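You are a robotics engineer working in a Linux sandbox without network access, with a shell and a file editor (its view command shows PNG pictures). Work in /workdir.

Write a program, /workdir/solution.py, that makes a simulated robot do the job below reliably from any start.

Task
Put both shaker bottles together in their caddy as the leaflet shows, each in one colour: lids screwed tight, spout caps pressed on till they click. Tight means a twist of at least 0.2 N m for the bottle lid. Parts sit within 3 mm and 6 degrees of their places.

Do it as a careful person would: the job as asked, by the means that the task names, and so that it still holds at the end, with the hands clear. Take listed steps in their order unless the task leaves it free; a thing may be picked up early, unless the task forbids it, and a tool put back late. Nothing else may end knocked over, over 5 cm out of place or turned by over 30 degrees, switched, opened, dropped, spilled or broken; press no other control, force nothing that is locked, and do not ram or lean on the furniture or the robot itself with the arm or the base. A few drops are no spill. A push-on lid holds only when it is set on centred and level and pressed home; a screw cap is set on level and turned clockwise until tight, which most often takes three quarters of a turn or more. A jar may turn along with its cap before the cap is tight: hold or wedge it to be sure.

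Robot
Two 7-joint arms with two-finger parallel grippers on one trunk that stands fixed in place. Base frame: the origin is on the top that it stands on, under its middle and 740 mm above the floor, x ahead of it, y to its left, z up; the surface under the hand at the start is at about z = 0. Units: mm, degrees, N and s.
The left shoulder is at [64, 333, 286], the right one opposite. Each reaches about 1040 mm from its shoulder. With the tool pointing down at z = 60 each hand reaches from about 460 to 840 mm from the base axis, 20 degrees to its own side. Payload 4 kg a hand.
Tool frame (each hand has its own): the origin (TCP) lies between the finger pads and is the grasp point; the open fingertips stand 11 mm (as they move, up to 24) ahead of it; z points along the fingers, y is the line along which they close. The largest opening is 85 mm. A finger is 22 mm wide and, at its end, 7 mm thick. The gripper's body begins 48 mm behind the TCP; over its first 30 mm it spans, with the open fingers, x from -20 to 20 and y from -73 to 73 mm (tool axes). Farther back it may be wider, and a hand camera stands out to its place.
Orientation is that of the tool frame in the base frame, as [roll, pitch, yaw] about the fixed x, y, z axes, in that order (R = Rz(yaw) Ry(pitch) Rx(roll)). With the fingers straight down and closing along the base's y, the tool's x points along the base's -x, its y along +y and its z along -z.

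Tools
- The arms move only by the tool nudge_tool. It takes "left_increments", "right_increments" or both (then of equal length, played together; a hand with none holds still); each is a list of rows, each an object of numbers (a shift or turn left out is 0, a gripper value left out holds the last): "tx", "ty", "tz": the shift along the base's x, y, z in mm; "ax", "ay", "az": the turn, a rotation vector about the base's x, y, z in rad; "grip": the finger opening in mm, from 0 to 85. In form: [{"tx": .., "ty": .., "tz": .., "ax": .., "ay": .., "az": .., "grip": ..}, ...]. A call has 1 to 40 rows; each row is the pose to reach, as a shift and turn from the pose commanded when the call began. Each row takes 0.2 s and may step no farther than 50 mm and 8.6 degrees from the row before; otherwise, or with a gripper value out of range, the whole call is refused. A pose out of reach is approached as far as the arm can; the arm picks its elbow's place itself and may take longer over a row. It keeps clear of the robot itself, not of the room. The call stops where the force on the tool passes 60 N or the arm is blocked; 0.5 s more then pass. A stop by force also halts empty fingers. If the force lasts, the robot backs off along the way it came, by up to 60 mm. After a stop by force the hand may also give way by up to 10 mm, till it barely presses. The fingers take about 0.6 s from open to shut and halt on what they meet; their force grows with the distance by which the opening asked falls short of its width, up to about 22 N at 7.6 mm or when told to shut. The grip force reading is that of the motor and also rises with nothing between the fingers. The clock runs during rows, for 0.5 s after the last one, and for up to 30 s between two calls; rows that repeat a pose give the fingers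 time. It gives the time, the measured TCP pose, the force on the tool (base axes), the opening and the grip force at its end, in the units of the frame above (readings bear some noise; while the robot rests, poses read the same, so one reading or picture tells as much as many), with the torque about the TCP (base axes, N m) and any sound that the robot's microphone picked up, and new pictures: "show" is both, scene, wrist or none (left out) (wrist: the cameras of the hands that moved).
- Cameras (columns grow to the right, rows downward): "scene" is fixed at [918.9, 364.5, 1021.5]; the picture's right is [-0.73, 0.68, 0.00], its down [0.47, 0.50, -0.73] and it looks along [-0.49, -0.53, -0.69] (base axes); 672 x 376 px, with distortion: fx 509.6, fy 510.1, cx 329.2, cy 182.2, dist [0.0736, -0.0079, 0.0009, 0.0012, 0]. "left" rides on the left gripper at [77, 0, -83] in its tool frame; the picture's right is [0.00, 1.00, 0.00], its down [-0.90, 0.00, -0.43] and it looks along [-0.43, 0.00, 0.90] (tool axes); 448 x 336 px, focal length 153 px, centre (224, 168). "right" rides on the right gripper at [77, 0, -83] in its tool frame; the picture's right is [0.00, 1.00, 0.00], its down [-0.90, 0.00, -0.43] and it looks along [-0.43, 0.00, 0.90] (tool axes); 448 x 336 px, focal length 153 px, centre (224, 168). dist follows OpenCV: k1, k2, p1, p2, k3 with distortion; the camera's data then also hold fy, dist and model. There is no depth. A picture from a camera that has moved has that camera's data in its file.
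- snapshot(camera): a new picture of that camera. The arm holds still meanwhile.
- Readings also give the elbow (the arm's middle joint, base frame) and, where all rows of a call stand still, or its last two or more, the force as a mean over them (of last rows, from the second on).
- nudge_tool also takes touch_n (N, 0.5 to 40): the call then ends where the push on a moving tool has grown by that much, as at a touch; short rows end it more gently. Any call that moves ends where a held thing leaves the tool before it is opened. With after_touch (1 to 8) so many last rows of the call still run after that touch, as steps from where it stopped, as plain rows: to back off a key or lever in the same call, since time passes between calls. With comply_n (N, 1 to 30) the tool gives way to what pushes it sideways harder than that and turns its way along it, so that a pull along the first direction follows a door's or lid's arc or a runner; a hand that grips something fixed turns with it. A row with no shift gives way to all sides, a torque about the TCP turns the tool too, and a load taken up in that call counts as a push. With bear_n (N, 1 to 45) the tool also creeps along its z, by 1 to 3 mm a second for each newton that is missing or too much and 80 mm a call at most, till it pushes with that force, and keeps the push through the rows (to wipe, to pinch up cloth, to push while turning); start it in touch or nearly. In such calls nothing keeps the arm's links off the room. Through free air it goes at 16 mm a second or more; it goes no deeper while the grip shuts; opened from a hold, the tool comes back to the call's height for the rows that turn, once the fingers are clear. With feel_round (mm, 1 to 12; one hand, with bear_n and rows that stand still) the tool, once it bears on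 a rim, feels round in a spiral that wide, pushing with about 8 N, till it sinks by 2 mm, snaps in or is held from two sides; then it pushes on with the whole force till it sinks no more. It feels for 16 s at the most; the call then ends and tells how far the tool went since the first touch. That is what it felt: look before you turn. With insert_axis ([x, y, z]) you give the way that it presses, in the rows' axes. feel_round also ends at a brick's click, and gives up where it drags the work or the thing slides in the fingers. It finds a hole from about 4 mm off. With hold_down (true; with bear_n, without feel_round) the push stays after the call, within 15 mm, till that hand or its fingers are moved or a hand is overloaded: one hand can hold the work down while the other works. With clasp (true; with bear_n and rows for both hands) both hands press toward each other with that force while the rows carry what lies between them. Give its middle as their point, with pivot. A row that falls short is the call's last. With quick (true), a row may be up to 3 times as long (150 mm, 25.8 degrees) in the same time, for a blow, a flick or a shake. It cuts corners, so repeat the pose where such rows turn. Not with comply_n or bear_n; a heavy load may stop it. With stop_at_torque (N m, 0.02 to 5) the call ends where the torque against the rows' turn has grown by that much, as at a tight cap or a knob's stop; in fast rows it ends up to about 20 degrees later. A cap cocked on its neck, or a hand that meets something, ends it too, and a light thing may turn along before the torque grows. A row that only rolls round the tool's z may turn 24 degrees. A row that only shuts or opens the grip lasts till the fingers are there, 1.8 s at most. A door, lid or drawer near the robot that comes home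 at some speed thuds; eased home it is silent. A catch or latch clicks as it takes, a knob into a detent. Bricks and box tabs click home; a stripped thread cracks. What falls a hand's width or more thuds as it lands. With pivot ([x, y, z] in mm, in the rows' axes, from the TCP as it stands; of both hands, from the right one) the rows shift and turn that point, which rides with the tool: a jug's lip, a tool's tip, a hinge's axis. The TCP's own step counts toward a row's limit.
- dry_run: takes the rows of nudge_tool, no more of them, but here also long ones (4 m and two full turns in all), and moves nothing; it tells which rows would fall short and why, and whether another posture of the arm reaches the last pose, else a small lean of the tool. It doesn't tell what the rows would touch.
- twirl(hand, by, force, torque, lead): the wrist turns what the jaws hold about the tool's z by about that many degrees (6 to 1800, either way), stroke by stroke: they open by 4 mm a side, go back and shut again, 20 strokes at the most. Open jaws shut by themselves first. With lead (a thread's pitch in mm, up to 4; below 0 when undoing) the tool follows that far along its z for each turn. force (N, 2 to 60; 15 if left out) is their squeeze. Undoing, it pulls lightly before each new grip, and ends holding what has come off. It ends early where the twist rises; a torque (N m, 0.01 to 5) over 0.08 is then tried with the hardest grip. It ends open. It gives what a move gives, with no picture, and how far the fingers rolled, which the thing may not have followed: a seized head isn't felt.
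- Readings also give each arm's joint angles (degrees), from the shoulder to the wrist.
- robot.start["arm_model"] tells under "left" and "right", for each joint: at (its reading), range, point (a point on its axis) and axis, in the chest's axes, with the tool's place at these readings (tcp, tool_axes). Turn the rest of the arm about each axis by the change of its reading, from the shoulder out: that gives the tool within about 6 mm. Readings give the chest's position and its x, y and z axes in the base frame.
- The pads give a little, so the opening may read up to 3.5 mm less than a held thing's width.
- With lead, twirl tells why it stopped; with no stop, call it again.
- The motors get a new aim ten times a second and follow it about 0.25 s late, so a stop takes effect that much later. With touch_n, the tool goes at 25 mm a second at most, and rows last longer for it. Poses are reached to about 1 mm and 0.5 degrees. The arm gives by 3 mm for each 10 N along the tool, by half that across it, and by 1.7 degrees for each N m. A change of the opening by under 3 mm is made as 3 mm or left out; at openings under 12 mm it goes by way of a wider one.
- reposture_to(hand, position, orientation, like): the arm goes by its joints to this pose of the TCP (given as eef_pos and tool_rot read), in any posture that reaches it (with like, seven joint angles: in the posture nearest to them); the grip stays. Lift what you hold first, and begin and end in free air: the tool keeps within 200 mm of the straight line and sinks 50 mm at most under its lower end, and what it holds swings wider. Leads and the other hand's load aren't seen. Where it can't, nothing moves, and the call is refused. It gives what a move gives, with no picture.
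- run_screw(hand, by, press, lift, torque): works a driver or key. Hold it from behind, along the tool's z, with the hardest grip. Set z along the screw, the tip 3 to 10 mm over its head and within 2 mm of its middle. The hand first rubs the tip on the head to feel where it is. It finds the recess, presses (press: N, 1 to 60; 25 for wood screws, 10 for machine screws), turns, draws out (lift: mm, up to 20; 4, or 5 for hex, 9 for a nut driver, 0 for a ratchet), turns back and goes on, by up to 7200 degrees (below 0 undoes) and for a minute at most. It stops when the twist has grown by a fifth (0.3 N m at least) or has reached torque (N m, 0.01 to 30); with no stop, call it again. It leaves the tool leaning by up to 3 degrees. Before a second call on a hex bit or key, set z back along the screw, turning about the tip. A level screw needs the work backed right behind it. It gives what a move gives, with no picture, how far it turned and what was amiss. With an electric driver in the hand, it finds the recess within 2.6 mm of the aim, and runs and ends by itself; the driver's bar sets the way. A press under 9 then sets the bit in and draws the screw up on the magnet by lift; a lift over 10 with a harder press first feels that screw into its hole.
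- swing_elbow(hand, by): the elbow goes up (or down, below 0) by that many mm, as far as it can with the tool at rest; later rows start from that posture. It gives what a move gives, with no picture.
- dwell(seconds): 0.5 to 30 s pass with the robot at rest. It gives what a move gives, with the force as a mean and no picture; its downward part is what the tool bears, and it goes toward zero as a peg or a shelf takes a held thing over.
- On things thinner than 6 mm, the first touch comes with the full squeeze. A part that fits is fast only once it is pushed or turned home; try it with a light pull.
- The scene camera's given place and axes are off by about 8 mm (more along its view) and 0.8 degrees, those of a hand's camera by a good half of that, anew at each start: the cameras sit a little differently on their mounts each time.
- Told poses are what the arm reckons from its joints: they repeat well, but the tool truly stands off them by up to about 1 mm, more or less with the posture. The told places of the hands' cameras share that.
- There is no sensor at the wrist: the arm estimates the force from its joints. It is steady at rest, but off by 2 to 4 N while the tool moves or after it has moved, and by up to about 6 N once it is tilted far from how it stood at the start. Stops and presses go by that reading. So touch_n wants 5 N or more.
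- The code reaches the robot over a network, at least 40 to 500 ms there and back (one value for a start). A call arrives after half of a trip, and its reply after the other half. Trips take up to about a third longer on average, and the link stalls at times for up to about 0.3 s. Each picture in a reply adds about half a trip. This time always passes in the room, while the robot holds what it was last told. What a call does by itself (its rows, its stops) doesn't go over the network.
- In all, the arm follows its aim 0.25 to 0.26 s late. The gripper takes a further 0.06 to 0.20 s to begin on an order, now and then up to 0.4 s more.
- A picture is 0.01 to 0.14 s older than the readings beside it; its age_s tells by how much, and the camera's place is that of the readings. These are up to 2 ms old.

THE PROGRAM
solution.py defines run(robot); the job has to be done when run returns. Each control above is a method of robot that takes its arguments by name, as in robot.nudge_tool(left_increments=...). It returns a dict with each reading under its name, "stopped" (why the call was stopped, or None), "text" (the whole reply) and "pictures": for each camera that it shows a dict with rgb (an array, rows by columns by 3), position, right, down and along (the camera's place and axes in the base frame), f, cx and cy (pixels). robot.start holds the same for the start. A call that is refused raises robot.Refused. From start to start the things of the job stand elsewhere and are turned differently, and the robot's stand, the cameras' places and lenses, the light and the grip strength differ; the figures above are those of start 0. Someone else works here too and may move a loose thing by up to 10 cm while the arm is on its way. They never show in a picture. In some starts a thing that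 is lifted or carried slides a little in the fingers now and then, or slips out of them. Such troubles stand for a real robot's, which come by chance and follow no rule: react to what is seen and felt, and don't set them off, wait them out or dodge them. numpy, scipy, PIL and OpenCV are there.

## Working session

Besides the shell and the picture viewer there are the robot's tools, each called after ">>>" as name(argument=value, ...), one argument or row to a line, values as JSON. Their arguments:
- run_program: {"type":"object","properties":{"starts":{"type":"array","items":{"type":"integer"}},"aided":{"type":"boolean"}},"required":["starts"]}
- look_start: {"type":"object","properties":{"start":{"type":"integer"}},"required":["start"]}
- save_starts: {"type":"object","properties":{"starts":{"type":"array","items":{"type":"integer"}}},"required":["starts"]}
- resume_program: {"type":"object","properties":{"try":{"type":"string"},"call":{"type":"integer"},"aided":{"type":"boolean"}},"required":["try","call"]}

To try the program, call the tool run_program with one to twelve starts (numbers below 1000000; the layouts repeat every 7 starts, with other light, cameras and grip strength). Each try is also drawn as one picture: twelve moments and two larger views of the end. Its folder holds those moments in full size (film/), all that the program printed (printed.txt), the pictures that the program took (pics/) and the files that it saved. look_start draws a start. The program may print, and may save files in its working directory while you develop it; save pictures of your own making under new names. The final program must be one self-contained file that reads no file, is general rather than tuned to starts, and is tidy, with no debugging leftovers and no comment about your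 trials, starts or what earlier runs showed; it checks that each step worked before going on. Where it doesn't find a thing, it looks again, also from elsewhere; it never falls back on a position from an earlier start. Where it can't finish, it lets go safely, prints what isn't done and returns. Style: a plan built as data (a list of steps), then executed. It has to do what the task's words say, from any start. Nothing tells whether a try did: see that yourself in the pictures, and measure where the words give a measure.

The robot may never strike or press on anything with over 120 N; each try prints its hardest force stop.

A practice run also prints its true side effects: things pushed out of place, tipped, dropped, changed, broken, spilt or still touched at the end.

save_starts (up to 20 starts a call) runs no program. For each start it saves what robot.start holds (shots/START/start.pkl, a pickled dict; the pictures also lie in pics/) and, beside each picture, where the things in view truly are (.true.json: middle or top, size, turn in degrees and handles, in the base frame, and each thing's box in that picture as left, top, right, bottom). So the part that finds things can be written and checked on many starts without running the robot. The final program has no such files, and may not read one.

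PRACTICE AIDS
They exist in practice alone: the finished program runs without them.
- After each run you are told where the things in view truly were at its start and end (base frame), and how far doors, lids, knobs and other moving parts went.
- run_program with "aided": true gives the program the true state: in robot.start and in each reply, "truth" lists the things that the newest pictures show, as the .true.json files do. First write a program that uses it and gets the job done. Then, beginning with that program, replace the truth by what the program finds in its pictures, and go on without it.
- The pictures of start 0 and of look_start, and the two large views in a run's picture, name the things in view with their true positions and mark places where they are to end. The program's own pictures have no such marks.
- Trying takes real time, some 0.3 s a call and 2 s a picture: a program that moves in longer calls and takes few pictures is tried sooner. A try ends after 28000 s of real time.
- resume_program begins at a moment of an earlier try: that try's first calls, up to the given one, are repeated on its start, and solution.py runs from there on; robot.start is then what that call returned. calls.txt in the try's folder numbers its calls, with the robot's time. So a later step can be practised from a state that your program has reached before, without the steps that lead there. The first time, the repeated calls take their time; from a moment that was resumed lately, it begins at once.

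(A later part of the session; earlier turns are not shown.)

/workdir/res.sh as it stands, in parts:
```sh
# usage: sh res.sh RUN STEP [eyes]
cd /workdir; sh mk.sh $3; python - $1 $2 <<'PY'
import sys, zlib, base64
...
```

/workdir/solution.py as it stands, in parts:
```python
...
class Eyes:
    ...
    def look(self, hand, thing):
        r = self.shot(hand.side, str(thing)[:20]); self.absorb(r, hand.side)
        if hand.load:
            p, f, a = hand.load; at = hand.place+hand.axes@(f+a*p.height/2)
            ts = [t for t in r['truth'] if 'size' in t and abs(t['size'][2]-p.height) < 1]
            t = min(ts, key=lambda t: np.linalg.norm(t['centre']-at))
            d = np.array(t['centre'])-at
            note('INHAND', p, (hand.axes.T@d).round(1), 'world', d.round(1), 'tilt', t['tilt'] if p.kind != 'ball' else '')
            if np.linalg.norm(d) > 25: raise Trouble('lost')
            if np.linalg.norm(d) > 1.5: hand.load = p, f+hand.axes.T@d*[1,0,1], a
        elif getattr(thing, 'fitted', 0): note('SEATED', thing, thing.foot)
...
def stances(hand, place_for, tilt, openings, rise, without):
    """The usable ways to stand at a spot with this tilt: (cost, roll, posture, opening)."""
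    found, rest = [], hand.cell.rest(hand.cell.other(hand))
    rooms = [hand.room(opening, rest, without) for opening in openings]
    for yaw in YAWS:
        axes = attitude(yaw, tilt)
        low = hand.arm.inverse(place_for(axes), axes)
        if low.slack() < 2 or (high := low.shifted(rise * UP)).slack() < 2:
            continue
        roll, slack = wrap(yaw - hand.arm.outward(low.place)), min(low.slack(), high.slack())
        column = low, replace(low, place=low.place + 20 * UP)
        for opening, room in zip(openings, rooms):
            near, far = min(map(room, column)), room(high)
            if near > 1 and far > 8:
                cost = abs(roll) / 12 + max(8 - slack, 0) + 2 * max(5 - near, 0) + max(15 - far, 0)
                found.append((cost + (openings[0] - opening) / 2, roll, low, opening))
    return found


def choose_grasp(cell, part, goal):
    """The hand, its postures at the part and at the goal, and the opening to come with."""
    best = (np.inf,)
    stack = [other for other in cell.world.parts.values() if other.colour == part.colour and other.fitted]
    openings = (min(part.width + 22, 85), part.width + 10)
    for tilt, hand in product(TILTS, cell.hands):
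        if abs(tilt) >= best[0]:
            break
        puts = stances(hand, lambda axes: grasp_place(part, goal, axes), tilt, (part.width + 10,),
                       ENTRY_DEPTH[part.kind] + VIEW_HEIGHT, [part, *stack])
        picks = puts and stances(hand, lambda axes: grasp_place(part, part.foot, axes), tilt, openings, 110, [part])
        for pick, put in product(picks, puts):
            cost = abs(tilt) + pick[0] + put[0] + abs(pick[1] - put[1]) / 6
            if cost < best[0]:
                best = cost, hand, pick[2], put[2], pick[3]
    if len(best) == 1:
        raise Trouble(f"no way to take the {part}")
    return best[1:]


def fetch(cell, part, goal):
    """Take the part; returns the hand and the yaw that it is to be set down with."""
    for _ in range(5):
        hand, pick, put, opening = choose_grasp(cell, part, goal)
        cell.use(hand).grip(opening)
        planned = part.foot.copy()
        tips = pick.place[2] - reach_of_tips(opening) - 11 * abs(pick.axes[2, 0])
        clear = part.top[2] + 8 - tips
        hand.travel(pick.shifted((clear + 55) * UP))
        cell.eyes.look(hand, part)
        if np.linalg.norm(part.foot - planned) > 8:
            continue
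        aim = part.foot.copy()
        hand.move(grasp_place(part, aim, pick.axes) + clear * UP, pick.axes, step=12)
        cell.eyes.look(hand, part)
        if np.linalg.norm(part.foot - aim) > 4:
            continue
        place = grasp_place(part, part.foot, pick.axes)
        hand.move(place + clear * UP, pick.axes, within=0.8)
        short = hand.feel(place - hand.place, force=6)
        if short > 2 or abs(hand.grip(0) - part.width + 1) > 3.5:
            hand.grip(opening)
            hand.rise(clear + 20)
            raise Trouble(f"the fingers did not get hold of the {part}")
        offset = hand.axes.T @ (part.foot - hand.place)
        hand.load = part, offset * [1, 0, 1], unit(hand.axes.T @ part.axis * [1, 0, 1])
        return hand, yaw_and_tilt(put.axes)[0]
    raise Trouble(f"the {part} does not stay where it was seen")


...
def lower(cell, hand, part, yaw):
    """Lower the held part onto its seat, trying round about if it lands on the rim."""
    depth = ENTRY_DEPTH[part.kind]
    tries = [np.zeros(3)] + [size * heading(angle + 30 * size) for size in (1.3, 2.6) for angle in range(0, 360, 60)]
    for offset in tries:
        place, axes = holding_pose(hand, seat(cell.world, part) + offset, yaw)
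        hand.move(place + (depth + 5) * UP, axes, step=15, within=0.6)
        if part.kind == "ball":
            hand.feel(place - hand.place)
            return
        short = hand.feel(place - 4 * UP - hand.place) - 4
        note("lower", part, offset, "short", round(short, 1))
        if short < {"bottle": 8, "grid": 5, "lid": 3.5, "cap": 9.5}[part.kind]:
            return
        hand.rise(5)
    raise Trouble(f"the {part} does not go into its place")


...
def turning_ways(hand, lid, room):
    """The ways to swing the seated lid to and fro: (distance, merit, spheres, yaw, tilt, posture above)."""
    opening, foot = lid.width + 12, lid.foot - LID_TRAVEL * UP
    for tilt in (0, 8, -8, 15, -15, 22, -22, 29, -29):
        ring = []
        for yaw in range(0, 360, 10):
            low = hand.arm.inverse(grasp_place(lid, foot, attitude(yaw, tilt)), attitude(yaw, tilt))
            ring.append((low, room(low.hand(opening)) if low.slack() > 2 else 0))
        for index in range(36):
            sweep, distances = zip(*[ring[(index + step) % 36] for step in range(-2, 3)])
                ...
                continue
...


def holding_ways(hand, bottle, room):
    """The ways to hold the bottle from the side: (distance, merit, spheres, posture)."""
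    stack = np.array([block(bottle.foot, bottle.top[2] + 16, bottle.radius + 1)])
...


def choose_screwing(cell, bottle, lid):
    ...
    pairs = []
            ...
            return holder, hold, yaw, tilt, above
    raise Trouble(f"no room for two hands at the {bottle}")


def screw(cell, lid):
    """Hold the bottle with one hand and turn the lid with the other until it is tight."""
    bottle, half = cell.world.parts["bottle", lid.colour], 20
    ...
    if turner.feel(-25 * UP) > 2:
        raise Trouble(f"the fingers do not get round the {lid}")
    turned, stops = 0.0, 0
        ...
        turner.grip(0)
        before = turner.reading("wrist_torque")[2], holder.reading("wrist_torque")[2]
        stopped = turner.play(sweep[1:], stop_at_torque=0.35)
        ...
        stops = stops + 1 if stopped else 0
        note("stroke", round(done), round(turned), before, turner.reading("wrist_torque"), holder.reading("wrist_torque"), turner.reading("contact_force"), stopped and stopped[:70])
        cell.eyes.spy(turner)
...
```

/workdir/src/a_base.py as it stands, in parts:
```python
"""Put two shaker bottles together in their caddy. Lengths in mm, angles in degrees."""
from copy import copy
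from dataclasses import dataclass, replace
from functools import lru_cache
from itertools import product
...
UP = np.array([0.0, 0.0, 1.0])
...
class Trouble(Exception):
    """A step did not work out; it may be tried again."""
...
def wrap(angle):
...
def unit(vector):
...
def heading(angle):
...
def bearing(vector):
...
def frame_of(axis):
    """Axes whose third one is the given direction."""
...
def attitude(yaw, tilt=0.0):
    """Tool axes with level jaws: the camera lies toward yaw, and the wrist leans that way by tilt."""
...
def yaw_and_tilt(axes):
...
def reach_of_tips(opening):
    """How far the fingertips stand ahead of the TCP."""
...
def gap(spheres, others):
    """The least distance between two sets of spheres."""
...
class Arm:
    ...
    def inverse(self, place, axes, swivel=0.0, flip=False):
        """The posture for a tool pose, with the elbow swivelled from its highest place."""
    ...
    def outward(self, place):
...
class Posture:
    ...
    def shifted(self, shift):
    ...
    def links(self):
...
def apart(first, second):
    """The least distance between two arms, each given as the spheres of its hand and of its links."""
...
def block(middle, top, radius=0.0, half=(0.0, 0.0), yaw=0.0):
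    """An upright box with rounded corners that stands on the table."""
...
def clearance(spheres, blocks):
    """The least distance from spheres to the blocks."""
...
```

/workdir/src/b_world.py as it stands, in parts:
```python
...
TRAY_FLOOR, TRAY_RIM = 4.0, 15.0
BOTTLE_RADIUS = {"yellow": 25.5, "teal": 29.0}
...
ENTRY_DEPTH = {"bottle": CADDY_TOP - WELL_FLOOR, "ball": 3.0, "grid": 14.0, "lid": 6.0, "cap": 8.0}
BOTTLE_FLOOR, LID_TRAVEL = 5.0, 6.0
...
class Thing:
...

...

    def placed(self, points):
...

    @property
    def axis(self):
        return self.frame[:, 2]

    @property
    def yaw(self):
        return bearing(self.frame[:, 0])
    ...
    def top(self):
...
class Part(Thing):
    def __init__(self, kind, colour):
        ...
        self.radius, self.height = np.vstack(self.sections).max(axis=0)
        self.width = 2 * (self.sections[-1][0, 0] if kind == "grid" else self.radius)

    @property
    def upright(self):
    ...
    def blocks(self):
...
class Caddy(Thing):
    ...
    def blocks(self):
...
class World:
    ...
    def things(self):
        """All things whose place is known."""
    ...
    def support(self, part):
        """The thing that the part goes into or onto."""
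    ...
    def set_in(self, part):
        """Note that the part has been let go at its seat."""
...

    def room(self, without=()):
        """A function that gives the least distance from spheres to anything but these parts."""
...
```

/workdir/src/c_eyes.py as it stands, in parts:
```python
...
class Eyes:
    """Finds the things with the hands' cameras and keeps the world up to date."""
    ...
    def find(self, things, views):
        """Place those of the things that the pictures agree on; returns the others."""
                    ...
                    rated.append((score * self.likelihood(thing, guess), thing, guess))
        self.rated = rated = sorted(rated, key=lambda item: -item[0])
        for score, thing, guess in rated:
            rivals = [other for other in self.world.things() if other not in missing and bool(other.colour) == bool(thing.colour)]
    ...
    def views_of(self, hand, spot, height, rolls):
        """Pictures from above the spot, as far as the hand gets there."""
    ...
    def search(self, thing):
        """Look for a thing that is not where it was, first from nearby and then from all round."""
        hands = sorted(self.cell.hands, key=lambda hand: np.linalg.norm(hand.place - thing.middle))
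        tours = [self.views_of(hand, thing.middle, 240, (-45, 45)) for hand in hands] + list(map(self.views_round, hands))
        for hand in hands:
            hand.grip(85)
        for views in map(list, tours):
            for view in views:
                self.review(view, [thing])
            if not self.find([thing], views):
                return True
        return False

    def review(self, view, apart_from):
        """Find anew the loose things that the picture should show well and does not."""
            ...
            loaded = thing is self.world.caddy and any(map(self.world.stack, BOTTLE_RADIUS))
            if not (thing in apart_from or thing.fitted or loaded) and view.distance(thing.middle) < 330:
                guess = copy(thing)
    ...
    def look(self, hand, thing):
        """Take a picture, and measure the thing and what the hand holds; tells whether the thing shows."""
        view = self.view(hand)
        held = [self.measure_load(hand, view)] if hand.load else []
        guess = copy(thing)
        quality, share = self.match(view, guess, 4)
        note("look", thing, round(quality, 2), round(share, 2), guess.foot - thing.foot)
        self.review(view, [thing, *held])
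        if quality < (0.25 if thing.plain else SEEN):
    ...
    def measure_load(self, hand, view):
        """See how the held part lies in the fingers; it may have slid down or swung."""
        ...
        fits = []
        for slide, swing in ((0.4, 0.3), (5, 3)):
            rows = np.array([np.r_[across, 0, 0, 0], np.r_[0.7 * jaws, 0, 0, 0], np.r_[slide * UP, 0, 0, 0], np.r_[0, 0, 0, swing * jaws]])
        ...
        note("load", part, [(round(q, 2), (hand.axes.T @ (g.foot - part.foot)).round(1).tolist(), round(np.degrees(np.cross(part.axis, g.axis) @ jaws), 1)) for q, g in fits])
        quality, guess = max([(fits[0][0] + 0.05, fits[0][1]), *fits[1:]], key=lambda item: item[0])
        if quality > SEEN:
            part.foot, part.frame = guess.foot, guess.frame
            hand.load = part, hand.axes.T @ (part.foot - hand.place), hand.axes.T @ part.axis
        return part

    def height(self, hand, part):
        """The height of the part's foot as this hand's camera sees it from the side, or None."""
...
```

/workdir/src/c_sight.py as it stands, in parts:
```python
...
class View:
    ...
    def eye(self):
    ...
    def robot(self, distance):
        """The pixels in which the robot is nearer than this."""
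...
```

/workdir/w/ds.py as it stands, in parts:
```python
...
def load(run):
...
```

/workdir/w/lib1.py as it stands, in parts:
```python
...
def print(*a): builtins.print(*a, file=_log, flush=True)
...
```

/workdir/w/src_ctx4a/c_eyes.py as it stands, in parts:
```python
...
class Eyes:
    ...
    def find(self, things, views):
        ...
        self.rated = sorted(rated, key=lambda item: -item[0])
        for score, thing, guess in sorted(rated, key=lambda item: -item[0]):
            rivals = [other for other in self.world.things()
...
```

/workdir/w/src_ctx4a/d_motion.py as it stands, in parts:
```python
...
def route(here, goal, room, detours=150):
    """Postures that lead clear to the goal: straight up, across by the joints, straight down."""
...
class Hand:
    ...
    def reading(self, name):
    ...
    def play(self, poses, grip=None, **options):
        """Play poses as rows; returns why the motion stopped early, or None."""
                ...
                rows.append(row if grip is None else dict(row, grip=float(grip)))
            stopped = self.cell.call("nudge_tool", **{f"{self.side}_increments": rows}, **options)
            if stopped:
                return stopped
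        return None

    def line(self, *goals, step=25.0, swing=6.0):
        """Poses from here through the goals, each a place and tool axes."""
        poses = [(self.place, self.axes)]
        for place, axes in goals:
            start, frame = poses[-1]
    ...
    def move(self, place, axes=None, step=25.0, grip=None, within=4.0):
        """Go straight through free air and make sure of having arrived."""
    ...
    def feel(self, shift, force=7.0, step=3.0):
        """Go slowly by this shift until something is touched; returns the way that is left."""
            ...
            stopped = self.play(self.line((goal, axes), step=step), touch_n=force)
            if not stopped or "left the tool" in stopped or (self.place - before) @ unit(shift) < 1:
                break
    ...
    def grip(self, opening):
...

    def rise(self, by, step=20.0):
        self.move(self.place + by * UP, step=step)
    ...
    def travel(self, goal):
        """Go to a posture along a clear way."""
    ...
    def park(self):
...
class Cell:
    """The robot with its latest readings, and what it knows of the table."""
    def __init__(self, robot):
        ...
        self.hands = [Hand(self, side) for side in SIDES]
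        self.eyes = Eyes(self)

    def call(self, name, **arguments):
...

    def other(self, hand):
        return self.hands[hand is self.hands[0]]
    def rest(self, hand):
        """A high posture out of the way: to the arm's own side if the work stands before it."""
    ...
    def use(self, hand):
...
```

```bash
cd /workdir && cp -r src w/src_ctx5a && cat > src/e_skills.py <<'EOF'


# ---------------------------------------------------------------- picking and placing

TILTS = (0, 8, -8, 15, -15, 22, -22, 30)
YAWS = range(-180, 180, 15)
VIEW_HEIGHT, HOLD_RISE = 65.0, 80.0


def grasp_place(part, foot, axes):
    """Where the TCP goes to hold the part with its foot here."""
    ahead = axes[:, 2]
    corner = 11 * np.linalg.norm(ahead[:2])
    if part.upright:
        above, inset = {"bottle": (part.height - 44, 20), "ball": (6, 6), "grid": (12, 6)}.get(part.kind, (2.5, 6))
        tips = foot + (above + corner) * UP + inset * ahead * [1, 1, 0]
    else:
        tips = foot + {"bottle": part.height - 32, "grid": 2}.get(part.kind, 8) * part.axis + 10 * ahead
        tips[2] = max(tips[2], TRAY_FLOOR + 3 + corner)
    return tips - reach_of_tips(part.width) * ahead


def upright_tilt(axis):
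    """The tilt of the tool at which a part stands upright that has this axis in the fingers."""
    return np.degrees(np.arctan2(-axis[0], -axis[2]))


def stances(hand, place_for, tilt, openings, rise, without, yaws=YAWS):
    """The usable ways to stand at a spot with this tilt: (cost, roll, posture, opening)."""
    found, cell = [], hand.cell
    rooms = [hand.room(opening, cell.rest(cell.other(hand)), without) for opening in openings]
    for yaw in yaws:
        axes = attitude(yaw, tilt)
        low = hand.arm.inverse(place_for(axes), axes)
        if low.slack() < 2 or (high := low.shifted(rise * UP)).slack() < 2:
            continue
        roll, slack = wrap(yaw - hand.arm.outward(low.place)), min(low.slack(), high.slack())
        column = low, replace(low, place=low.place + 20 * UP)
        for opening, room in zip(openings, rooms):
            near, far = min(map(room, column)), room(high)
            if near > 1 and far > 8:
                cost = abs(roll) / 12 + max(8 - slack, 0) + 2 * max(5 - near, 0) + max(15 - far, 0)
                found.append((cost + (openings[0] - opening) / 2 + cell.variation(), roll, low, opening))
    return found


def seat_stances(hand, part, place_for, tilt):
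    world = hand.cell.world
    return stances(hand, place_for, tilt, (part.width + 10,), ENTRY_DEPTH[part.kind] + VIEW_HEIGHT,
                   [part, world.support(part), *world.stack(part.colour)])


def openings_for(part):
    return min(part.width + 22, 85), part.width + 10


def grasps(cell, part):
    """Ways to take an upright part that also serve at its seat: (cost, hand, posture, opening)."""
    seat, least = cell.world.seat(part), np.inf
    for tilt, hand in product(TILTS, cell.hands):
        puts = abs(tilt) < least and seat_stances(hand, part, partial(grasp_place, part, seat), tilt)
        picks = puts and stances(hand, partial(grasp_place, part, part.foot), tilt, openings_for(part), 110, [part])
        for cost, roll, posture, opening in picks or ():
            cost += abs(tilt) + min(put[0] + abs(roll - put[1]) / 6 for put in puts)
            least = min(least, cost)
            yield cost, hand, posture, opening


def righting_grasps(cell, part):
    """Ways to take a fallen part across its axis so that the wrist can turn it upright."""
    yaws = bearing(part.axis) + np.array([0, 180]) if abs(part.axis[2]) < 0.97 else YAWS
    for tilt, hand in product(range(-64, 45, 9), cell.hands):
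        for cost, _, posture, opening in stances(hand, partial(grasp_place, part, part.foot), tilt, openings_for(part), 90, [], yaws):
            yield cost + abs(tilt) / 4 + abs(upright_tilt(part.axis @ posture.axes) + 15), hand, posture, opening


def cheapest(ways, aim):
    ways = list(ways)
    if not ways:
        raise Trouble(f"no way to {aim}")
    return min(ways, key=lambda way: way[0])[1:]


def stays(cell, hand, thing, within):
    """Look at the thing, and for it if it has gone; tells whether it is about where it was thought to be."""
    before = np.array([thing.foot, thing.top])
    if cell.eyes.look(hand, thing):
        return np.linalg.norm([thing.foot, thing.top] - before, axis=1).max() < within
    if thing.fitted or not cell.eyes.search(thing):
        raise Trouble(f"the {thing} is not to be seen")
    return False


def fetch(cell, part):
    """Take the part; returns the hand that holds it."""
    for _ in range(6):
        hand, pick, opening = cheapest((grasps if part.upright else righting_grasps)(cell, part), f"take the {part}")
        tips = pick.place[2] - reach_of_tips(opening) - 11 * abs(pick.axes[2, 0])
        clear = (max(item[-1] for item in part.blocks()) + 8 - tips) * UP
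        cell.use(hand).grip(opening)
        hand.travel(pick.shifted(clear + 55 * UP))
        if not stays(cell, hand, part, 8):
            continue
        hand.move(grasp_place(part, part.foot, pick.axes) + clear, pick.axes, step=12)
        if not stays(cell, hand, part, 4):
            continue
        place = grasp_place(part, part.foot, pick.axes)
        hand.move(place + clear, pick.axes, within=0.8)
        if hand.feel(place - hand.place, force=6) > 2 or abs(hand.grip(0) - part.width + 1) > 3.5:
            hand.grip(opening)
            hand.rise(clear[2] + 20)
            raise Trouble(f"the fingers did not get hold of the {part}")
        hand.load = part, (part.foot - hand.place) @ hand.axes * [1, 0, 1], unit(part.axis @ hand.axes * [1, 0, 1])
        return hand
    raise Trouble(f"the {part} does not stay where it was seen")


def set_down(cell, hand):
    """Set the held part on a free spot, as upright as the hand can."""
    world, (part, foot, axis) = cell.world, hand.load
    points = np.vstack(part.pieces) @ frame_of(axis).T + foot

    def place_for(spot, axes):
        turned = points @ axes.T
        return spot - np.r_[(axes @ foot)[:2], turned[:, 2].min() - 4]

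    def ways():
        for tilt in np.clip(upright_tilt(axis), [-90, -80, -68, -55, -40, -20], [55, 42, 35, 28, 20, 10]):
            for spot in world.free_spots(part):
                if found := stances(hand, partial(place_for, spot), tilt, (part.width + 12,), 60, [part], YAWS[::2]):
                    return [(cost + abs(wrap(roll - now)) / 6, spot, posture) for cost, roll, posture, _ in found]
        return []

    now = yaw_and_tilt(hand.axes)[0] - hand.arm.outward(hand.place)
    spot, put = cheapest(ways(), f"set the {part} down")
    cell.use(hand).travel(put.shifted(40 * UP))
    hand.feel(-50 * UP, force=5)
    hand.release(12)
    part.foot, part.frame, part.disturbed = spot, np.eye(3), True
    hand.rise(part.height + 10 if part.kind != "bottle" else 60, step=10)


def stand_back(cell, hand, place, axes, distances):
    """Go to the place, but as far back from it as there is room, which brings the camera over it."""
    room, back = hand.room(hand.opening), -heading(yaw_and_tilt(axes)[0])
    goals = [hand.arm.inverse(place + distance * back, axes) for distance in distances]
    hand.travel(next((goal for goal in goals if goal.slack() > 2 and room(goal) > 8), goals[-1]))


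def lower(cell, hand, yaw):
    """Lower the held part onto its seat, trying round about if it lands on the rim."""
    part, foot, axis = hand.load
    axes, depth = attitude(yaw, upright_tilt(axis)), ENTRY_DEPTH[part.kind]
    aim = cell.world.seat(part) - axes @ foot
    hand.move(np.r_[aim[:2], hand.place[2]], axes)
    offsets = [size * heading(angle + 30 * size) for size in (1.3, 2.6) for angle in range(0, 360, 60)]
    for place in aim + np.array([np.zeros(3), *offsets]):
        hand.move(place + (depth + 7) * UP, axes, step=15, within=0.6)
        short = hand.feel(place - 4 * UP - hand.place) - 4
        note("lower", part, place - aim, "short", round(short, 1))
        if short < max(min(depth / 2, 9), 3.5):
            return
        hand.rise(5)
    raise Trouble(f"the {part} does not go into its place")


def insert(cell, hand):
    """Carry the held part to its seat, let it go there and see that it sits."""
    world, part = cell.world, hand.load[0]
    cell.heard = ""
    for _ in range(4):
        seat, (_, foot, axis) = world.seat(part), hand.load
        now = yaw_and_tilt(hand.axes)[0] - hand.arm.outward(hand.place)
        puts = seat_stances(hand, part, lambda axes: seat - axes @ foot, upright_tilt(axis))
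        put, = cheapest([(cost + abs(wrap(roll - now)) / 6, put) for cost, roll, put, _ in puts], f"place the {part}")
        cell.use(hand)
        stand_back(cell, hand, put.place + (ENTRY_DEPTH[part.kind] + VIEW_HEIGHT) * UP, put.axes, (30, 15, 0))
        if stays(cell, hand, world.support(part), 8) and np.linalg.norm(world.seat(part) - seat) < 8:
            break
    else:
        raise Trouble(f"the {world.support(part)} does not stay where it was seen")
    lower(cell, hand, yaw_and_tilt(put.axes)[0])
    hand.release(6 if part.kind in ("ball", "grid") else 12)
    world.set_in(part)
    hand.rise(85 if part.kind == "bottle" else 55)
    hand.grip(85)
    check_seated(cell, hand, part)


def check_seated(cell, hand, part):
    """Look at the part in its seat; if it does not show there, make sure that it lies nowhere else."""
    stand_back(cell, hand, hand.place, hand.axes, (60, 40, 20, 0))
    if not cell.eyes.look(hand, part):
        part.fitted = False
        if cell.eyes.search(part):
            raise Trouble(f"the {part} is not in its place")
        cell.world.set_in(part)


def install(cell, part):
    """Fetch a part and set it into its place; one that has fallen over is first stood up."""
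    for _ in range(5):
        if part.fitted:
            return
        if part.disturbed and not cell.eyes.search(part):
            raise Trouble(f"the {part} is not to be seen")
        hand = fetch(cell, part)
        (insert if part.upright else set_down)(cell, hand)
    raise Trouble(f"the {part} does not stand up")


# ---------------------------------------------------------------- screwing and pressing

def turning_ways(hand, lid, room):
    """The ways to swing the seated lid to and fro: (distance, merit, spheres, yaw, tilt, posture above)."""
    opening, foot = lid.width + 12, hand.cell.world.seat(lid) - LID_TRAVEL * UP
    for tilt in (0, 8, -8, 15, -15, 22, -22, 29, -29):
        ring = []
        for yaw in range(0, 360, 10):
            low = hand.arm.inverse(grasp_place(lid, foot, attitude(yaw, tilt)), attitude(yaw, tilt))
            ring.append((low, room(low.hand(opening)) if low.slack() > 2 else 0))
        for index in range(36):
            sweep, distances = zip(*[ring[(index + step) % 36] for step in range(-2, 3)])
            if min(distances) < 4 or np.ptp([posture.joints[6] for posture in sweep]) > 150:
                continue
            above = sweep[-1].shifted(60 * UP)
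            slack = min(posture.slack() for posture in (*sweep, above))
            if slack > 2:
                body = [np.vstack(spheres) for spheres in zip(*[(item.hand(opening), item.links()) for item in sweep[::2]])]
                stretch = max(50 - min(posture.joints[3] for posture in sweep), 0)
                yield min(distances), min(slack, 9) / 3 - abs(tilt) / 5 - stretch / 3, body, 10 * index, tilt, above


def holding_ways(hand, bottle, room):
    """The ways to hold the bottle from the side: (distance, merit, spheres, posture)."""
    stack = np.array([block(bottle.foot, bottle.top[2] + 16, bottle.radius + 1)])
    for yaw, tilt, drop, swivel in product(range(0, 360, 10), (-85, -78, -70, 58), (48, 40), range(-60, 61, 30)):
        axes = attitude(yaw, tilt)
        posture = hand.arm.inverse(bottle.top - drop * UP - 8 * axes[:, 2], axes, swivel)
        if posture.slack() < 4 or (above := posture.shifted(HOLD_RISE * UP)).slack() < 4:
            continue
        distance = min(room(np.vstack([item.hand(bottle.width + 22), item.links()[:9]])) for item in (posture, above))
        if distance > 4 and clearance(posture.hand(bottle.width + 22), stack) > 4:
            merit = min(posture.slack(), above.slack(), 15) / 3 - abs(swivel) / 30
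            yield distance, merit - hand.cell.variation(), (posture.hand(bottle.width), posture.links()), posture


def choose_screwing(cell, bottle, lid):
    """The hand that holds the bottle, its posture, and the other hand's yaw, tilt and posture above the lid."""
    room, pairs = cell.world.room(cell.world.stack(bottle.colour)), []
    for holder in cell.hands:
        turns = list(turning_ways(cell.other(holder), lid, room))
        for hold, turning in product(holding_ways(holder, bottle, room) if turns else (), turns):
            near = np.array([hold[0], turning[0], apart(hold[2], turning[2]), (gap(hold[2][1], turning[2][1]) - 30) / 2])
            if near.min() > 4:
                pairs.append((hold[1] + turning[1] - (120 / near).sum(), holder, hold[3], *turning[3:]))
    for _, holder, hold, yaw, tilt, above in sorted(pairs, key=lambda pair: -pair[0])[:40]:
        turner = cell.other(holder)
        if (route(cell.rest(turner), above, turner.room(lid.width + 12, hold), 40) and
                route(cell.rest(holder), hold.shifted(HOLD_RISE * UP), holder.room(bottle.width + 22, cell.rest(turner)), 40)):
            return holder, hold, yaw, tilt, above
    raise Trouble(f"no room for two hands at the {bottle}")


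def turn_tight(cell, holder, lid, yaw, tilt):
    """Turn the lid clockwise, stroke by stroke, until it is down and sinks no more under the slipping fingers."""
    turner, tight, heights = cell.other(holder), cell.world.seat(lid)[2] - LID_TRAVEL, []
    for _ in range(28):
        if (height := cell.eyes.height(holder, lid)) is not None:
            heights.append(height)
            lid.foot[2] = np.clip(height, tight, tight + LID_TRAVEL)
            if len(heights) > 3 and heights[-4] - height < 0.5 and height < tight + LID_TRAVEL / 2:
                return True
        sweep = [(grasp_place(lid, lid.foot, axes), axes) for axes in (attitude(yaw - angle, tilt) for angle in range(-20, 21, 5))]
        turner.move(*sweep[0], within=0.8)
        if abs(turner.grip(0) - lid.width + 1) > 4:
            raise Trouble(f"the fingers did not get hold of the {lid}")
        turner.play(sweep[1:], stop_at_torque=0.75)
        done = wrap(yaw + 20 - yaw_and_tilt(turner.axes)[0])
        note("stroke", round(done), turner.reading("wrist_torque"), holder.reading("wrist_torque"), turner.reading("contact_force"))
        turner.grip(lid.width + 12)
        turner.play(turner.line(*sweep[:max(round(done / 5), 1)][::-1], swing=8))
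    return False


def screw(cell, lid):
    """Hold the bottle with one hand and turn the lid with the other until it is tight."""
    install(cell, lid)
    bottle = cell.world.support(lid)
    holder, hold, yaw, tilt, above = choose_screwing(cell, bottle, lid)
    note("screw", holder.side, yaw_and_tilt(hold.axes), hold.swivel, hold.place, "turner", yaw, tilt)
    turner, planned = cell.other(holder), bottle.foot.copy()
    cell.use(holder).grip(bottle.width + 22)
    holder.travel(hold.shifted(HOLD_RISE * UP))
    holder.move(hold.place + (bottle.foot - planned) + HOLD_RISE * UP, hold.axes, step=12, within=0.8)
    if holder.feel(-HOLD_RISE * UP, force=8, step=5) > 3 or abs(holder.grip(0) - bottle.width + 1) > 4:
        raise Trouble(f"the fingers did not get hold of the {bottle}")
    turner.grip(lid.width + 12)
    turner.travel(above)
    if not stays(cell, turner, lid, 8):
        raise Trouble(f"the {lid} has moved")
    turner.move(grasp_place(lid, lid.foot, above.axes) + 25 * UP, above.axes, step=12, within=0.7)
    if turner.feel(-25 * UP) > 2:
        raise Trouble(f"the fingers do not get round the {lid}")
    tight = turn_tight(cell, holder, lid, yaw, tilt)
    turner.rise(25)
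    turner.move(above.place, above.axes)
    holder.grip(bottle.width + 22)
    turner.park()
    holder.rise(HOLD_RISE, step=12)
    if not tight:
        lid.fitted = lid.foot[2] < cell.world.seat(lid)[2] - LID_TRAVEL / 3
        raise Trouble(f"the {lid} does not screw down")
    lid.foot[2] = cell.world.seat(lid)[2] - LID_TRAVEL


def press(cell, cap):
    """Press the cap on with the closed fingertips until it clicks."""
    def place_for(axes):
        edge = 9 * axes[:, 0] * -np.sign(round(axes[2, 0], 2))
        return cap.top - reach_of_tips(0) * axes[:, 2] - edge

    install(cell, cap)
    ways = [(cost + abs(tilt) + 8 * hand.parked, hand, posture) for hand, tilt in product(cell.hands, TILTS)
            for cost, _, posture, _ in stances(hand, place_for, tilt, (0,), 50, [cap])]
    hand, posture = cheapest(ways, f"press the {cap}")
    cell.use(hand).travel(posture.shifted(50 * UP))
    hand.grip(0)
    hand.move(place_for(posture.axes) + 8 * UP, posture.axes, step=10, within=0.7)
    if hand.feel(-14 * UP) > 0.5:
        for force in (20, 32, 45):
            hand.play([(hand.place, hand.axes)] * 8, bear_n=force)
            note("press", force, hand.place, hand.reading("contact_force"), cell.heard)
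            if "snap" in cell.heard:
                break
    hand.rise(55)
    hand.grip(85)
    check_seated(cell, hand, cap)
    if "snap" not in cell.heard:
        raise Trouble(f"the {cap} has not clicked")


# ---------------------------------------------------------------- the job

def survey(cell):
    cell.eyes.survey()


def withdraw(cell):
    for hand in cell.hands:
        hand.park()


def let_go(cell):
    """Set down what is held, open the fingers and lift the hands clear, the upper one first."""
    for hand in sorted(cell.hands, key=lambda hand: -hand.place[2]):
        with suppress(Trouble, cell.robot.Refused):
            if hand.load:
                set_down(cell, hand)
            elif hand.room(hand.opening)(hand.posture) < 10:
                hand.grip(hand.opening + 14)
                hand.rise(HOLD_RISE, step=10)
            hand.park()


SKILLS = {"bottle": [install], "ball": [install], "grid": [install], "lid": [install, screw], "cap": [install, press]}
PLAN = [(survey, []),
        *[(skill, [(kind, colour)]) for kind, skills in SKILLS.items() for colour in BOTTLE_RADIUS for skill in skills],
        (withdraw, [])]


def carry_out(cell, skill, names):
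    """Do one step of the plan, starting afresh after a mishap; tells whether it is done."""
    for cell.failures in range(5):
        try:
            skill(cell, *map(cell.world.parts.get, names))
            return True
        except (Trouble, cell.robot.Refused) as trouble:
            print(f"{skill.__name__}: {trouble}")
            note("TROUBLE", trouble)
            let_go(cell)
    return False


def run(robot):
    cell = Cell(robot)
    for index, step in enumerate(PLAN):
        if not carry_out(cell, *step):
            left = (" ".join([skill.__name__, *(str(cell.world.parts[name]) for name in names)]) for skill, names in PLAN[index:])
            print("Not done: " + "; ".join(left))
            return
    print("Both shakers stand assembled in the caddy.")
EOF
python - <<'EOF'
import re
def sub(f, a, b, n=1):
    s=open(f).read(); assert s.count(a)>=1, (f,a); open(f,'w').write(s.replace(a,b) if n==0 else s.replace(a,b,n))
A,B,C,D='src/a_base.py','src/b_world.py','src/c_eyes.py','src/d_motion.py'
sub(A,'from copy import copy','from contextlib import suppress\nfrom copy import copy')
sub(A,'import lru_cache','import lru_cache, partial')
sub(B,'''        self.width = 2 * (self.sections[-1][0, 0] if kind == "grid" else self.radius)
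''','''
    @property
    def width(self):
        """Its width between the fingers; an upright grid is taken by its knob."""
        return 2 * (self.sections[-1][0, 0] if self.kind == "grid" and self.upright else self.radius)
''')
sub(B,'''    def room(self, without=()):''','''    def free_spots(self, part):
        """Spots on the trays with room for the part, the roomiest first."""
        room = self.room([part])
        spots = [tray.placed(np.array([x, y, TRAY_FLOOR])) for tray in self.trays
                 for x, y in product(*(np.linspace(42 - half, half - 42, 5) for half in tray.half))]
        rated = [(room(np.array([[*spot[:2], 100, 0]])), self.free_radius(spot, part), spot) for spot in spots]
        return [spot for _, free, spot in sorted(rated, key=lambda item: -item[1]) if free > part.radius + 8]

    def room(self, without=()):''')
sub(B,'''        room = self.room([part])
        spots = [tray''','''        others = np.array([item for thing in self.things() if thing is not part for item in thing.blocks()])
        spots = [tray''')
sub(B,'''        rated = [(room(np.array([[*spot[:2], 100, 0]])), self.free_radius(spot, part), spot) for spot in spots]
        return [spot for _, free, spot in sorted(rated, key=lambda item: -item[1]) if free > part.radius + 8]
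''','''        rated = [(clearance(np.r_[spot, part.radius][None], others), spot) for spot in spots]
        return [spot for free, spot in sorted(rated, key=lambda item: -item[0]) if free > 8]
''')
sub(C,'self.rated = rated = sorted(rated, key=lambda item: -item[0])\n        for score, thing, guess in rated:','for score, thing, guess in sorted(rated, key=lambda item: -item[0]):')
sub(C,'''        hands = sorted(self.cell.hands, key=lambda hand: np.linalg.norm(hand.place - thing.middle))
        tours = [self.views_of(hand, thing.middle, 240, (-45, 45)) for hand in hands] + list(map(self.views_round, hands))
        for hand in hands:
            hand.grip(85)
        for views in map(list, tours):
            for view in views:
                self.review(view, [thing])
            if not self.find([thing], views):
                return True
        return False
''','''        hands = sorted((hand for hand in self.cell.hands if not hand.load), key=lambda hand: np.linalg.norm(hand.place - thing.middle))
        tours = [self.views_of(hand, thing.middle, 260, (-45, 45)) for hand in hands] + list(map(self.views_round, hands))
        thing.disturbed = bool(thing.colour)
        for views in map(list, tours):
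            for view in views:
                self.review(view, [thing])
            if not self.find([thing], views):
                floor = self.world.floor(thing.middle)
                if thing.colour and thing.axis[2] > 0.996 and abs(thing.foot[2] - floor) < 2.5:
                    thing.foot[2], thing.frame, thing.disturbed = floor, np.eye(3), False
                return True
        return False
''')
sub(C,'''            if not (thing in apart_from or thing.fitted or loaded) and''','''            held = any(hand.load and hand.load[0] is thing for hand in self.cell.hands)
            if not (thing in apart_from or thing.fitted or loaded or held) and''')
sub(C,'''        held = [self.measure_load(hand, view)] if hand.load else []
''','''        if hand.load:
            self.measure_load(hand, view)
''')
sub(C,'self.review(view, [thing, *held])','self.review(view, [thing])')
sub(C,'''        for slide, swing in ((0.4, 0.3), (5, 3)):''','''        for slide, swing in ((0.4, 0.3), (5, {"bottle": 3, "grid": 2}.get(part.kind, 0.7))):''')
sub(C,'fits[0][0] + 0.05','fits[0][0] + 0.15')
sub(C,'''hand.axes.T @ part.axis
        return part
''','''hand.axes.T @ part.axis
''')
sub(D,'''            stopped = self.cell.call("nudge_tool", **{f"{self.side}_increments": rows}, **options)
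            if stopped:
                return stopped
        return None
''','''            stopped = self.cell.call("nudge_tool", **{f"{self.side}_increments": rows}, **options)
            if self.load and ("left the tool" in (stopped or "") or self.opening < 3):
                part, self.load = self.load[0], None
                part.foot, part.frame, part.disturbed = np.r_[self.place[:2], TRAY_FLOOR], np.eye(3), True
                raise Trouble(f"the {part} has slipped out of the fingers")
            if stopped:
                return stopped
        return None
''')
sub(D,'''if not stopped or "left the tool" in stopped or (self''','''if not stopped or (self''')
sub(D,'''    def rise(self''','''    def release(self, by):
        part, self.load = self.load[0], None
        self.grip(part.width + by)

    def rise(self''')
sub(D,'''        self.eyes = Eyes(self)
''','''        self.eyes, self.failures, self.chance = Eyes(self), 0, np.random.default_rng(0)
''')
sub(D,'''    def other(self''','''    def variation(self):
        """A chance cost that makes a new try go another way than those that failed."""
        return self.chance.uniform(0, 4 * self.failures)

    def other(self''')
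EOF
cat > src/dev.py <<'EOF'


import pickle, time, io, zlib, base64, traceback
np.set_printoptions(precision=1, suppress=True, linewidth=200)
_log = open('log.txt', 'w'); _shots = []; _t0 = time.time()
def note(*a): print('%6.1f' % _cell[0].state['t'] if _cell else '', '#%d' % _n[0], *a, file=_log, flush=True)
_cell = []; _n = [0]; _truth = [None]
_NAMES = {'bottle': 'shaker bottle', 'ball': 'mixing ball', 'grid': 'strainer grid', 'lid': 'bottle lid', 'cap': 'spout cap', 'caddy': 'bottle caddy'}
def _versus(thing):
    ts = [t for t in _truth[0] or [] if 'size' in t and t['name'] == _NAMES.get(thing.kind)]
    if not ts: return ''
    t = min(ts, key=lambda t: np.linalg.norm(t['centre'] - thing.middle))
    return '%s err %s tilt %s/%.1f' % (thing, (thing.middle - t['centre']).round(1), t['tilt'] if thing.kind != 'ball' else '', np.degrees(np.arccos(np.clip(thing.axis[2], -1, 1)))) + (' yaw %.1f' % wrap(thing.yaw - t['yaw']) if thing.kind == 'caddy' else '')
class _Robot:
    def __init__(self, robot): self._r = robot
    def __getattr__(self, n): return getattr(self._r, n)
    def snapshot(self, camera):
        r = self._r.snapshot(camera=camera); cell = _cell[0]; _n[0] += 1; _truth[0] = r.get('truth')
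        hands = {h.side: dict(place=h.place, axes=h.axes, opening=h.opening, joints=h.reading('joint angles'), load=h.load and (h.load[0].kind, h.load[0].colour, h.load[1], h.load[2])) for h in cell.hands}
        P = dict(r['pictures'][camera]); P['rgb'] = cv2.imencode('.png', P['rgb'])[1]
        world = {t.name: (t.foot.copy(), t.frame.copy(), t.fitted, t.disturbed) for t in cell.world.things()}
        _shots.append(dict(side=camera, tag=[f.name for f in traceback.extract_stack()[-5:-2]], picture=P, truth=r.get('truth'), hands=hands, t=cell.state['t'], call=_n[0], world=world, errors={k: v.copy() for k, v in cell.eyes.errors.items()}))
        if r.get('heard'): note('HEARD in snapshot', r.get('heard'))
        return r
def dump():
    pickle.dump(_shots, open('shots.pkl', 'wb')); note('real time', round(time.time()-_t0), 'cpu', round(time.process_time()))
_call = Cell.call
def _logged(self, name, **k):
    s = _call(self, name, **k); _n[0] += 1
    side = k.get('hand') or ('left' if 'left_increments' in k else 'right'); L = self.state
    opts = {a: b for a, b in k.items() if a in ('touch_n', 'bear_n', 'stop_at_torque', 'feel_round')}
    extra = [l for l in L['text'].split('\n') if l and not l.startswith(('left_', 'right_', 'left joints', 'right joints', 'chest', 't:', 'stopped in'))]
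    note('   .', name[:3], side[0], len(k.get(side+'_increments', [])), L[side+'_eef_pos'], np.round(yaw_and_tilt(Rotation.from_euler('xyz', L[side+'_tool_rot'], degrees=True).as_matrix())), 'F', L[side+'_contact_force'], 'w', L[side+'_gripper_width'], 'q', np.round(L[side+'_joint angles']).astype(int), opts or '', (s or '')[:110], str(extra)[:200] if extra else '')
    return s
Cell.call = _logged
_look, _height = Eyes.look, Eyes.height
def _looked(self, hand, thing):
    r = _look(self, hand, thing)
    note('LOOK', r, _versus(thing), '| HELD ' + _versus(hand.load[0]) if hand.load else '')
    return r
def _heighted(self, hand, part):
    r = _height(self, hand, part)
    ts = [t for t in _truth[0] or [] if t['name'] == 'bottle lid' and np.linalg.norm(t['centre'] - part.middle) < 30]
    if ts: note('TRUE lid', round(ts[0]['centre'][2] - part.height / 2, 2), 'yaw', ts[0]['yaw'], 'tilt', ts[0]['tilt'])
    return r
Eyes.look, Eyes.height = _looked, _heighted

RESUME = None
def checkpoint(cell, index, *what):
    note('STEP', index, *what)
    class P(pickle.Pickler):
        def persistent_id(self, o):
            if o is cell.robot: return 'robot'
            if o is cell.state: return 'state'
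            if isinstance(o, type) and globals().get(o.__name__) is o and o.__module__ == __name__: return o.__name__
    f = io.BytesIO(); P(f).dump((cell, index, _n[0])); open('step%02d.bin' % index, 'wb').write(f.getvalue())
def begin(robot):
    if RESUME is None: return Cell(robot), 0
    class U(pickle.Unpickler):
        def persistent_load(self, n): return robot if n == 'robot' else robot.start if n == 'state' else globals()[n]
    cell, index, _n[0] = U(io.BytesIO(zlib.decompress(base64.b64decode(RESUME)))).load()
    return cell, index
LAST = 99
def run(robot):
    cell, first = begin(_Robot(robot)); _cell[:] = [cell]
    try:
        for index, step in enumerate(PLAN[:LAST + 1]):
            if index < first: continue
            checkpoint(cell, index, step[0].__name__, step[1])
            if not carry_out(cell, *step):
                print('NOT DONE', index); note('NOT DONE'); break
        else: print('DONE')
    except Exception:
        note(traceback.format_exc()); print(traceback.format_exc())
    finally:
        dump()
EOF
cat > mk.sh <<'EOF'
cd /workdir; cat src/a_base.py src/b_world.py src/c_sight.py src/c_eyes.py src/d_motion.py src/e_skills.py src/dev.py > solution.py; for x in "$@"; do echo "$x" >> solution.py; done; python -c "import ast;ast.parse(open('solution.py').read())"
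EOF
sed -i 's/sh mk.sh \$3/sh mk.sh "$3"/' res.sh
sh mk.sh; python -m pyflakes solution.py 2>&1 | head; cd w; rm -f surv.pkl; time python q6.py 022_start21 022_start23
```

```text
python3.13: No module named pyflakes
022_start21 cad  0.7,-3.2 y-0.7 | tra  -0.8,-6.2 y-0.4 | tra  6.6,4.5 y0.2 | boty 0.6,-6.0 | bott -3.1,-8.0 | baly 1.8,-8.8 | balt 3.9,-10.6 | griy 5.1,1.4 | grit 1.2,1.0 | lidy 2.7,1.7 | lidt 4.6,2.3 | capy 4.7,0.0 | capt 6.5,2.7Traceback (most recent call last):
  File "/workdir/w/q6.py", line 15, in <module>
    print(' ',side,'%.1fs'%(time.time()-t),np.round(r,2),e.errors[side],'-ref',e.errors[side]-REF[run][side]); print('   ',compare(w,T))
                                           ~~~~~~~~^^^^^
    return _wrapfunc(a, 'round', decimals=decimals, out=out)
    return _wrapit(obj, method, *args, **kwds)
    result = getattr(arr, method)(*args, **kwds)
TypeError: unsupported operand type(s) for *: 'NoneType' and 'float'

real	0m9.167s
user	0m9.260s
sys	0m0.296s
```

```bash
cd /workdir && ls -la src solution.py && cd w && sed -i 's/np.round(r,2),//' q6.py && time python q6.py 022_start21 022_start23
```

```text
-rw-r--r-- 1 agent agent 77582 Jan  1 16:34 solution.py

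src:
total 108
drwxr-xr-x 2 agent agent  4096 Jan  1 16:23 .
drwxr-xr-x 8 agent agent  4096 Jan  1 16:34 ..
-rw-r--r-- 1 agent agent  8235 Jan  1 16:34 a_base.py
-rw-r--r-- 1 agent agent 10192 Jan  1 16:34 b_world.py
-rw-r--r-- 1 agent agent 16091 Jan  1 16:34 c_eyes.py
-rw-r--r-- 1 agent agent  9546 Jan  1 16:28 c_sight.py
-rw-r--r-- 1 agent agent  4272 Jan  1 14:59 c_stub.py
-rw-r--r-- 1 agent agent  9925 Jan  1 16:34 d_motion.py
-rw-r--r-- 1 agent agent  4780 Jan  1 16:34 dev.py
-rw-r--r-- 1 agent agent 18813 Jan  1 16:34 e_skills.py
022_start21 cad  0.7,-3.2 y-0.7 | tra  -0.8,-6.2 y-0.4 | tra  6.6,4.5 y0.2 | boty 0.6,-6.0 | bott -3.1,-8.0 | baly 1.8,-8.8 | balt 3.9,-10.6 | griy 5.1,1.4 | grit 1.2,1.0 | lidy 2.7,1.7 | lidt 4.6,2.3 | capy 4.7,0.0 | capt 6.5,2.7
  left 0.4s [ -1.87   5.38 -10.7   -0.15  -0.19   0.03  -0.19] -ref [-0.24 -0.89  0.97 -0.03  0.13 -0.23 -0.06]
    cad  1.0,0.1 y0.1 | tra  -0.8,-6.2 y-0.4 | tra  0.5,0.2 y0.6 | boty 0.6,-6.0 | bott -3.1,-8.0 | baly 1.8,-8.8 | balt 3.9,-10.6 | griy -0.1,-0.1 | grit -0.0,-0.4 | lidy -0.0,-0.8 | lidt -0.1,-0.7 | capy 0.0,-0.5 | capt -0.4,-0.6
  right 0.7s [ 0.59  3.38  8.17 -0.06 -0.37 -0.48 -0.29] -ref [-0.    0.78 -0.09  0.13 -0.    0.07  0.5 ]
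    cad  0.1,0.0 y-0.0 | tra  -0.8,0.5 y-0.1 | tra  0.7,0.5 y0.4 | boty -0.9,0.2 | bott -0.5,-0.3 | baly 1.8,-8.8 | balt 3.9,-10.6 | griy -0.1,0.1 | grit -0.4,-0.5 | lidy -0.8,-0.6 | lidt -0.3,0.1 | capy -0.4,-0.8 | capt -0.5,-0.8
022_start23 cad  3.6,-0.8 y0.4 | tra  0.0,-1.7 y0.3 | tra  -0.2,-3.0 y-0.3 | boty 1.0,-0.2 | bott 1.7,3.0 | baly 2.1,4.1 | balt -4.7,-1.0 | griy -0.4,-3.4 | grit -0.3,-3.3 | lidy 3.6,-0.9 | lidt 0.6,-3.8 | capy -1.1,-2.6 | capt 5.8,8.6
  left 0.2s [ 0.84  2.57  6.14 -0.07 -0.23 -0.12 -0.09] -ref [-0.15 -0.13 -0.66 -0.04  0.    0.    0.84]
    cad  3.6,-0.8 y0.4 | tra  0.4,0.2 y0.0 | tra  -0.2,-3.0 y-0.3 | boty 0.2,0.2 | bott 0.4,0.1 | baly 2.1,4.1 | balt -4.7,-1.0 | griy -0.4,-3.4 | grit -0.3,-3.3 | lidy 3.6,-0.9 | lidt 0.6,-3.8 | capy -1.1,-2.6 | capt 5.8,8.6
  right 0.7s [-2.01 -1.44  0.36 -0.46  0.34  0.13 -0.22] -ref [-0.73 -0.1  -0.88  0.12  0.36 -0.04  0.22]
    cad  1.4,-0.5 y0.7 | tra  -0.0,-0.3 y0.4 | tra  -0.6,-1.4 y-0.1 | boty -0.4,0.1 | bott 0.2,-0.0 | baly 2.1,4.1 | balt -4.7,-1.0 | griy -0.7,-1.1 | grit -0.8,-0.7 | lidy 0.1,-0.2 | lidt 0.3,-1.2 | capy -0.6,-0.8 | capt -0.1,-1.9
real	0m11.487s
user	0m12.321s
sys	0m0.571s
```

>>> run_program(
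  starts=[21],
  aided=true,
)

```text
start 21: the program ran to its end; ended at 1199 s after 657 calls; force stops 0; side effects: none; picture: runs/023_start21/film.png
truly, at the start (base frame, mm): bottle caddy middle [205.0, -308.0, 17.0], turned 98.0 degrees; shaker bottle middle [180.0, -595.0, 62.0], turned 90.0 degrees; mixing ball middle [290.0, -595.0, 18.0], turned 90.0 degrees; strainer grid middle [240.0, -57.0, 17.0], turned 87.0 degrees; shaker bottle middle [180.0, -685.0, 52.0], turned 90.0 degrees; mixing ball middle [290.0, -685.0, 18.0], turned 90.0 degrees; strainer grid middle [244.0, 33.0, 17.0], turned 87.0 degrees; bottle lid middle [159.0, 37.0, 22.0], turned 87.0 degrees; spout cap middle [319.0, 30.0, 12.0], turned 87.0 degrees; bottle lid middle [155.0, -53.0, 22.0], turned 87.0 degrees; spout cap middle [315.0, -60.0, 12.0], turned 87.0 degrees; bottle tray middle [230.0, -640.0, 8.0], turned 90.0 degrees; bottle lid tray middle [232.0, -12.0, 8.0], turned 87.0 degrees; napkin middle [49.0, -957.0, 18.0], its own corners [[84.0, -911.0, 1.0], [134.0, -979.0, 15.0], [20.0, -1058.0, 1.0], [-68.0, -847.0, 1.0]], 32% lying open
truly, at the end (base frame, mm): bottle caddy middle [204.0, -307.0, 17.0], turned 98.0 degrees; shaker bottle middle [212.0, -357.0, 68.0], turned 147.0 degrees; shaker bottle middle [197.0, -258.0, 58.0], turned -168.0 degrees; mixing ball middle [194.0, -258.0, 29.0], turned 177.0 degrees; bottle lid middle [212.0, -357.0, 132.0], turned -170.0 degrees; spout cap middle [212.0, -357.0, 148.0], turned 29.0 degrees; bottle lid middle [197.0, -258.0, 112.0], turned -95.0 degrees; spout cap middle [197.0, -258.0, 128.0], turned 72.0 degrees; bottle tray middle [230.0, -640.0, 8.0], turned 90.0 degrees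; napkin middle [49.0, -957.0, 18.0], its own corners [[84.0, -911.0, 1.0], [134.0, -979.0, 15.0], [20.0, -1058.0, 1.0], [-68.0, -847.0, 1.0]], 32% lying open
install: no way to place the teal lid
DONE
```

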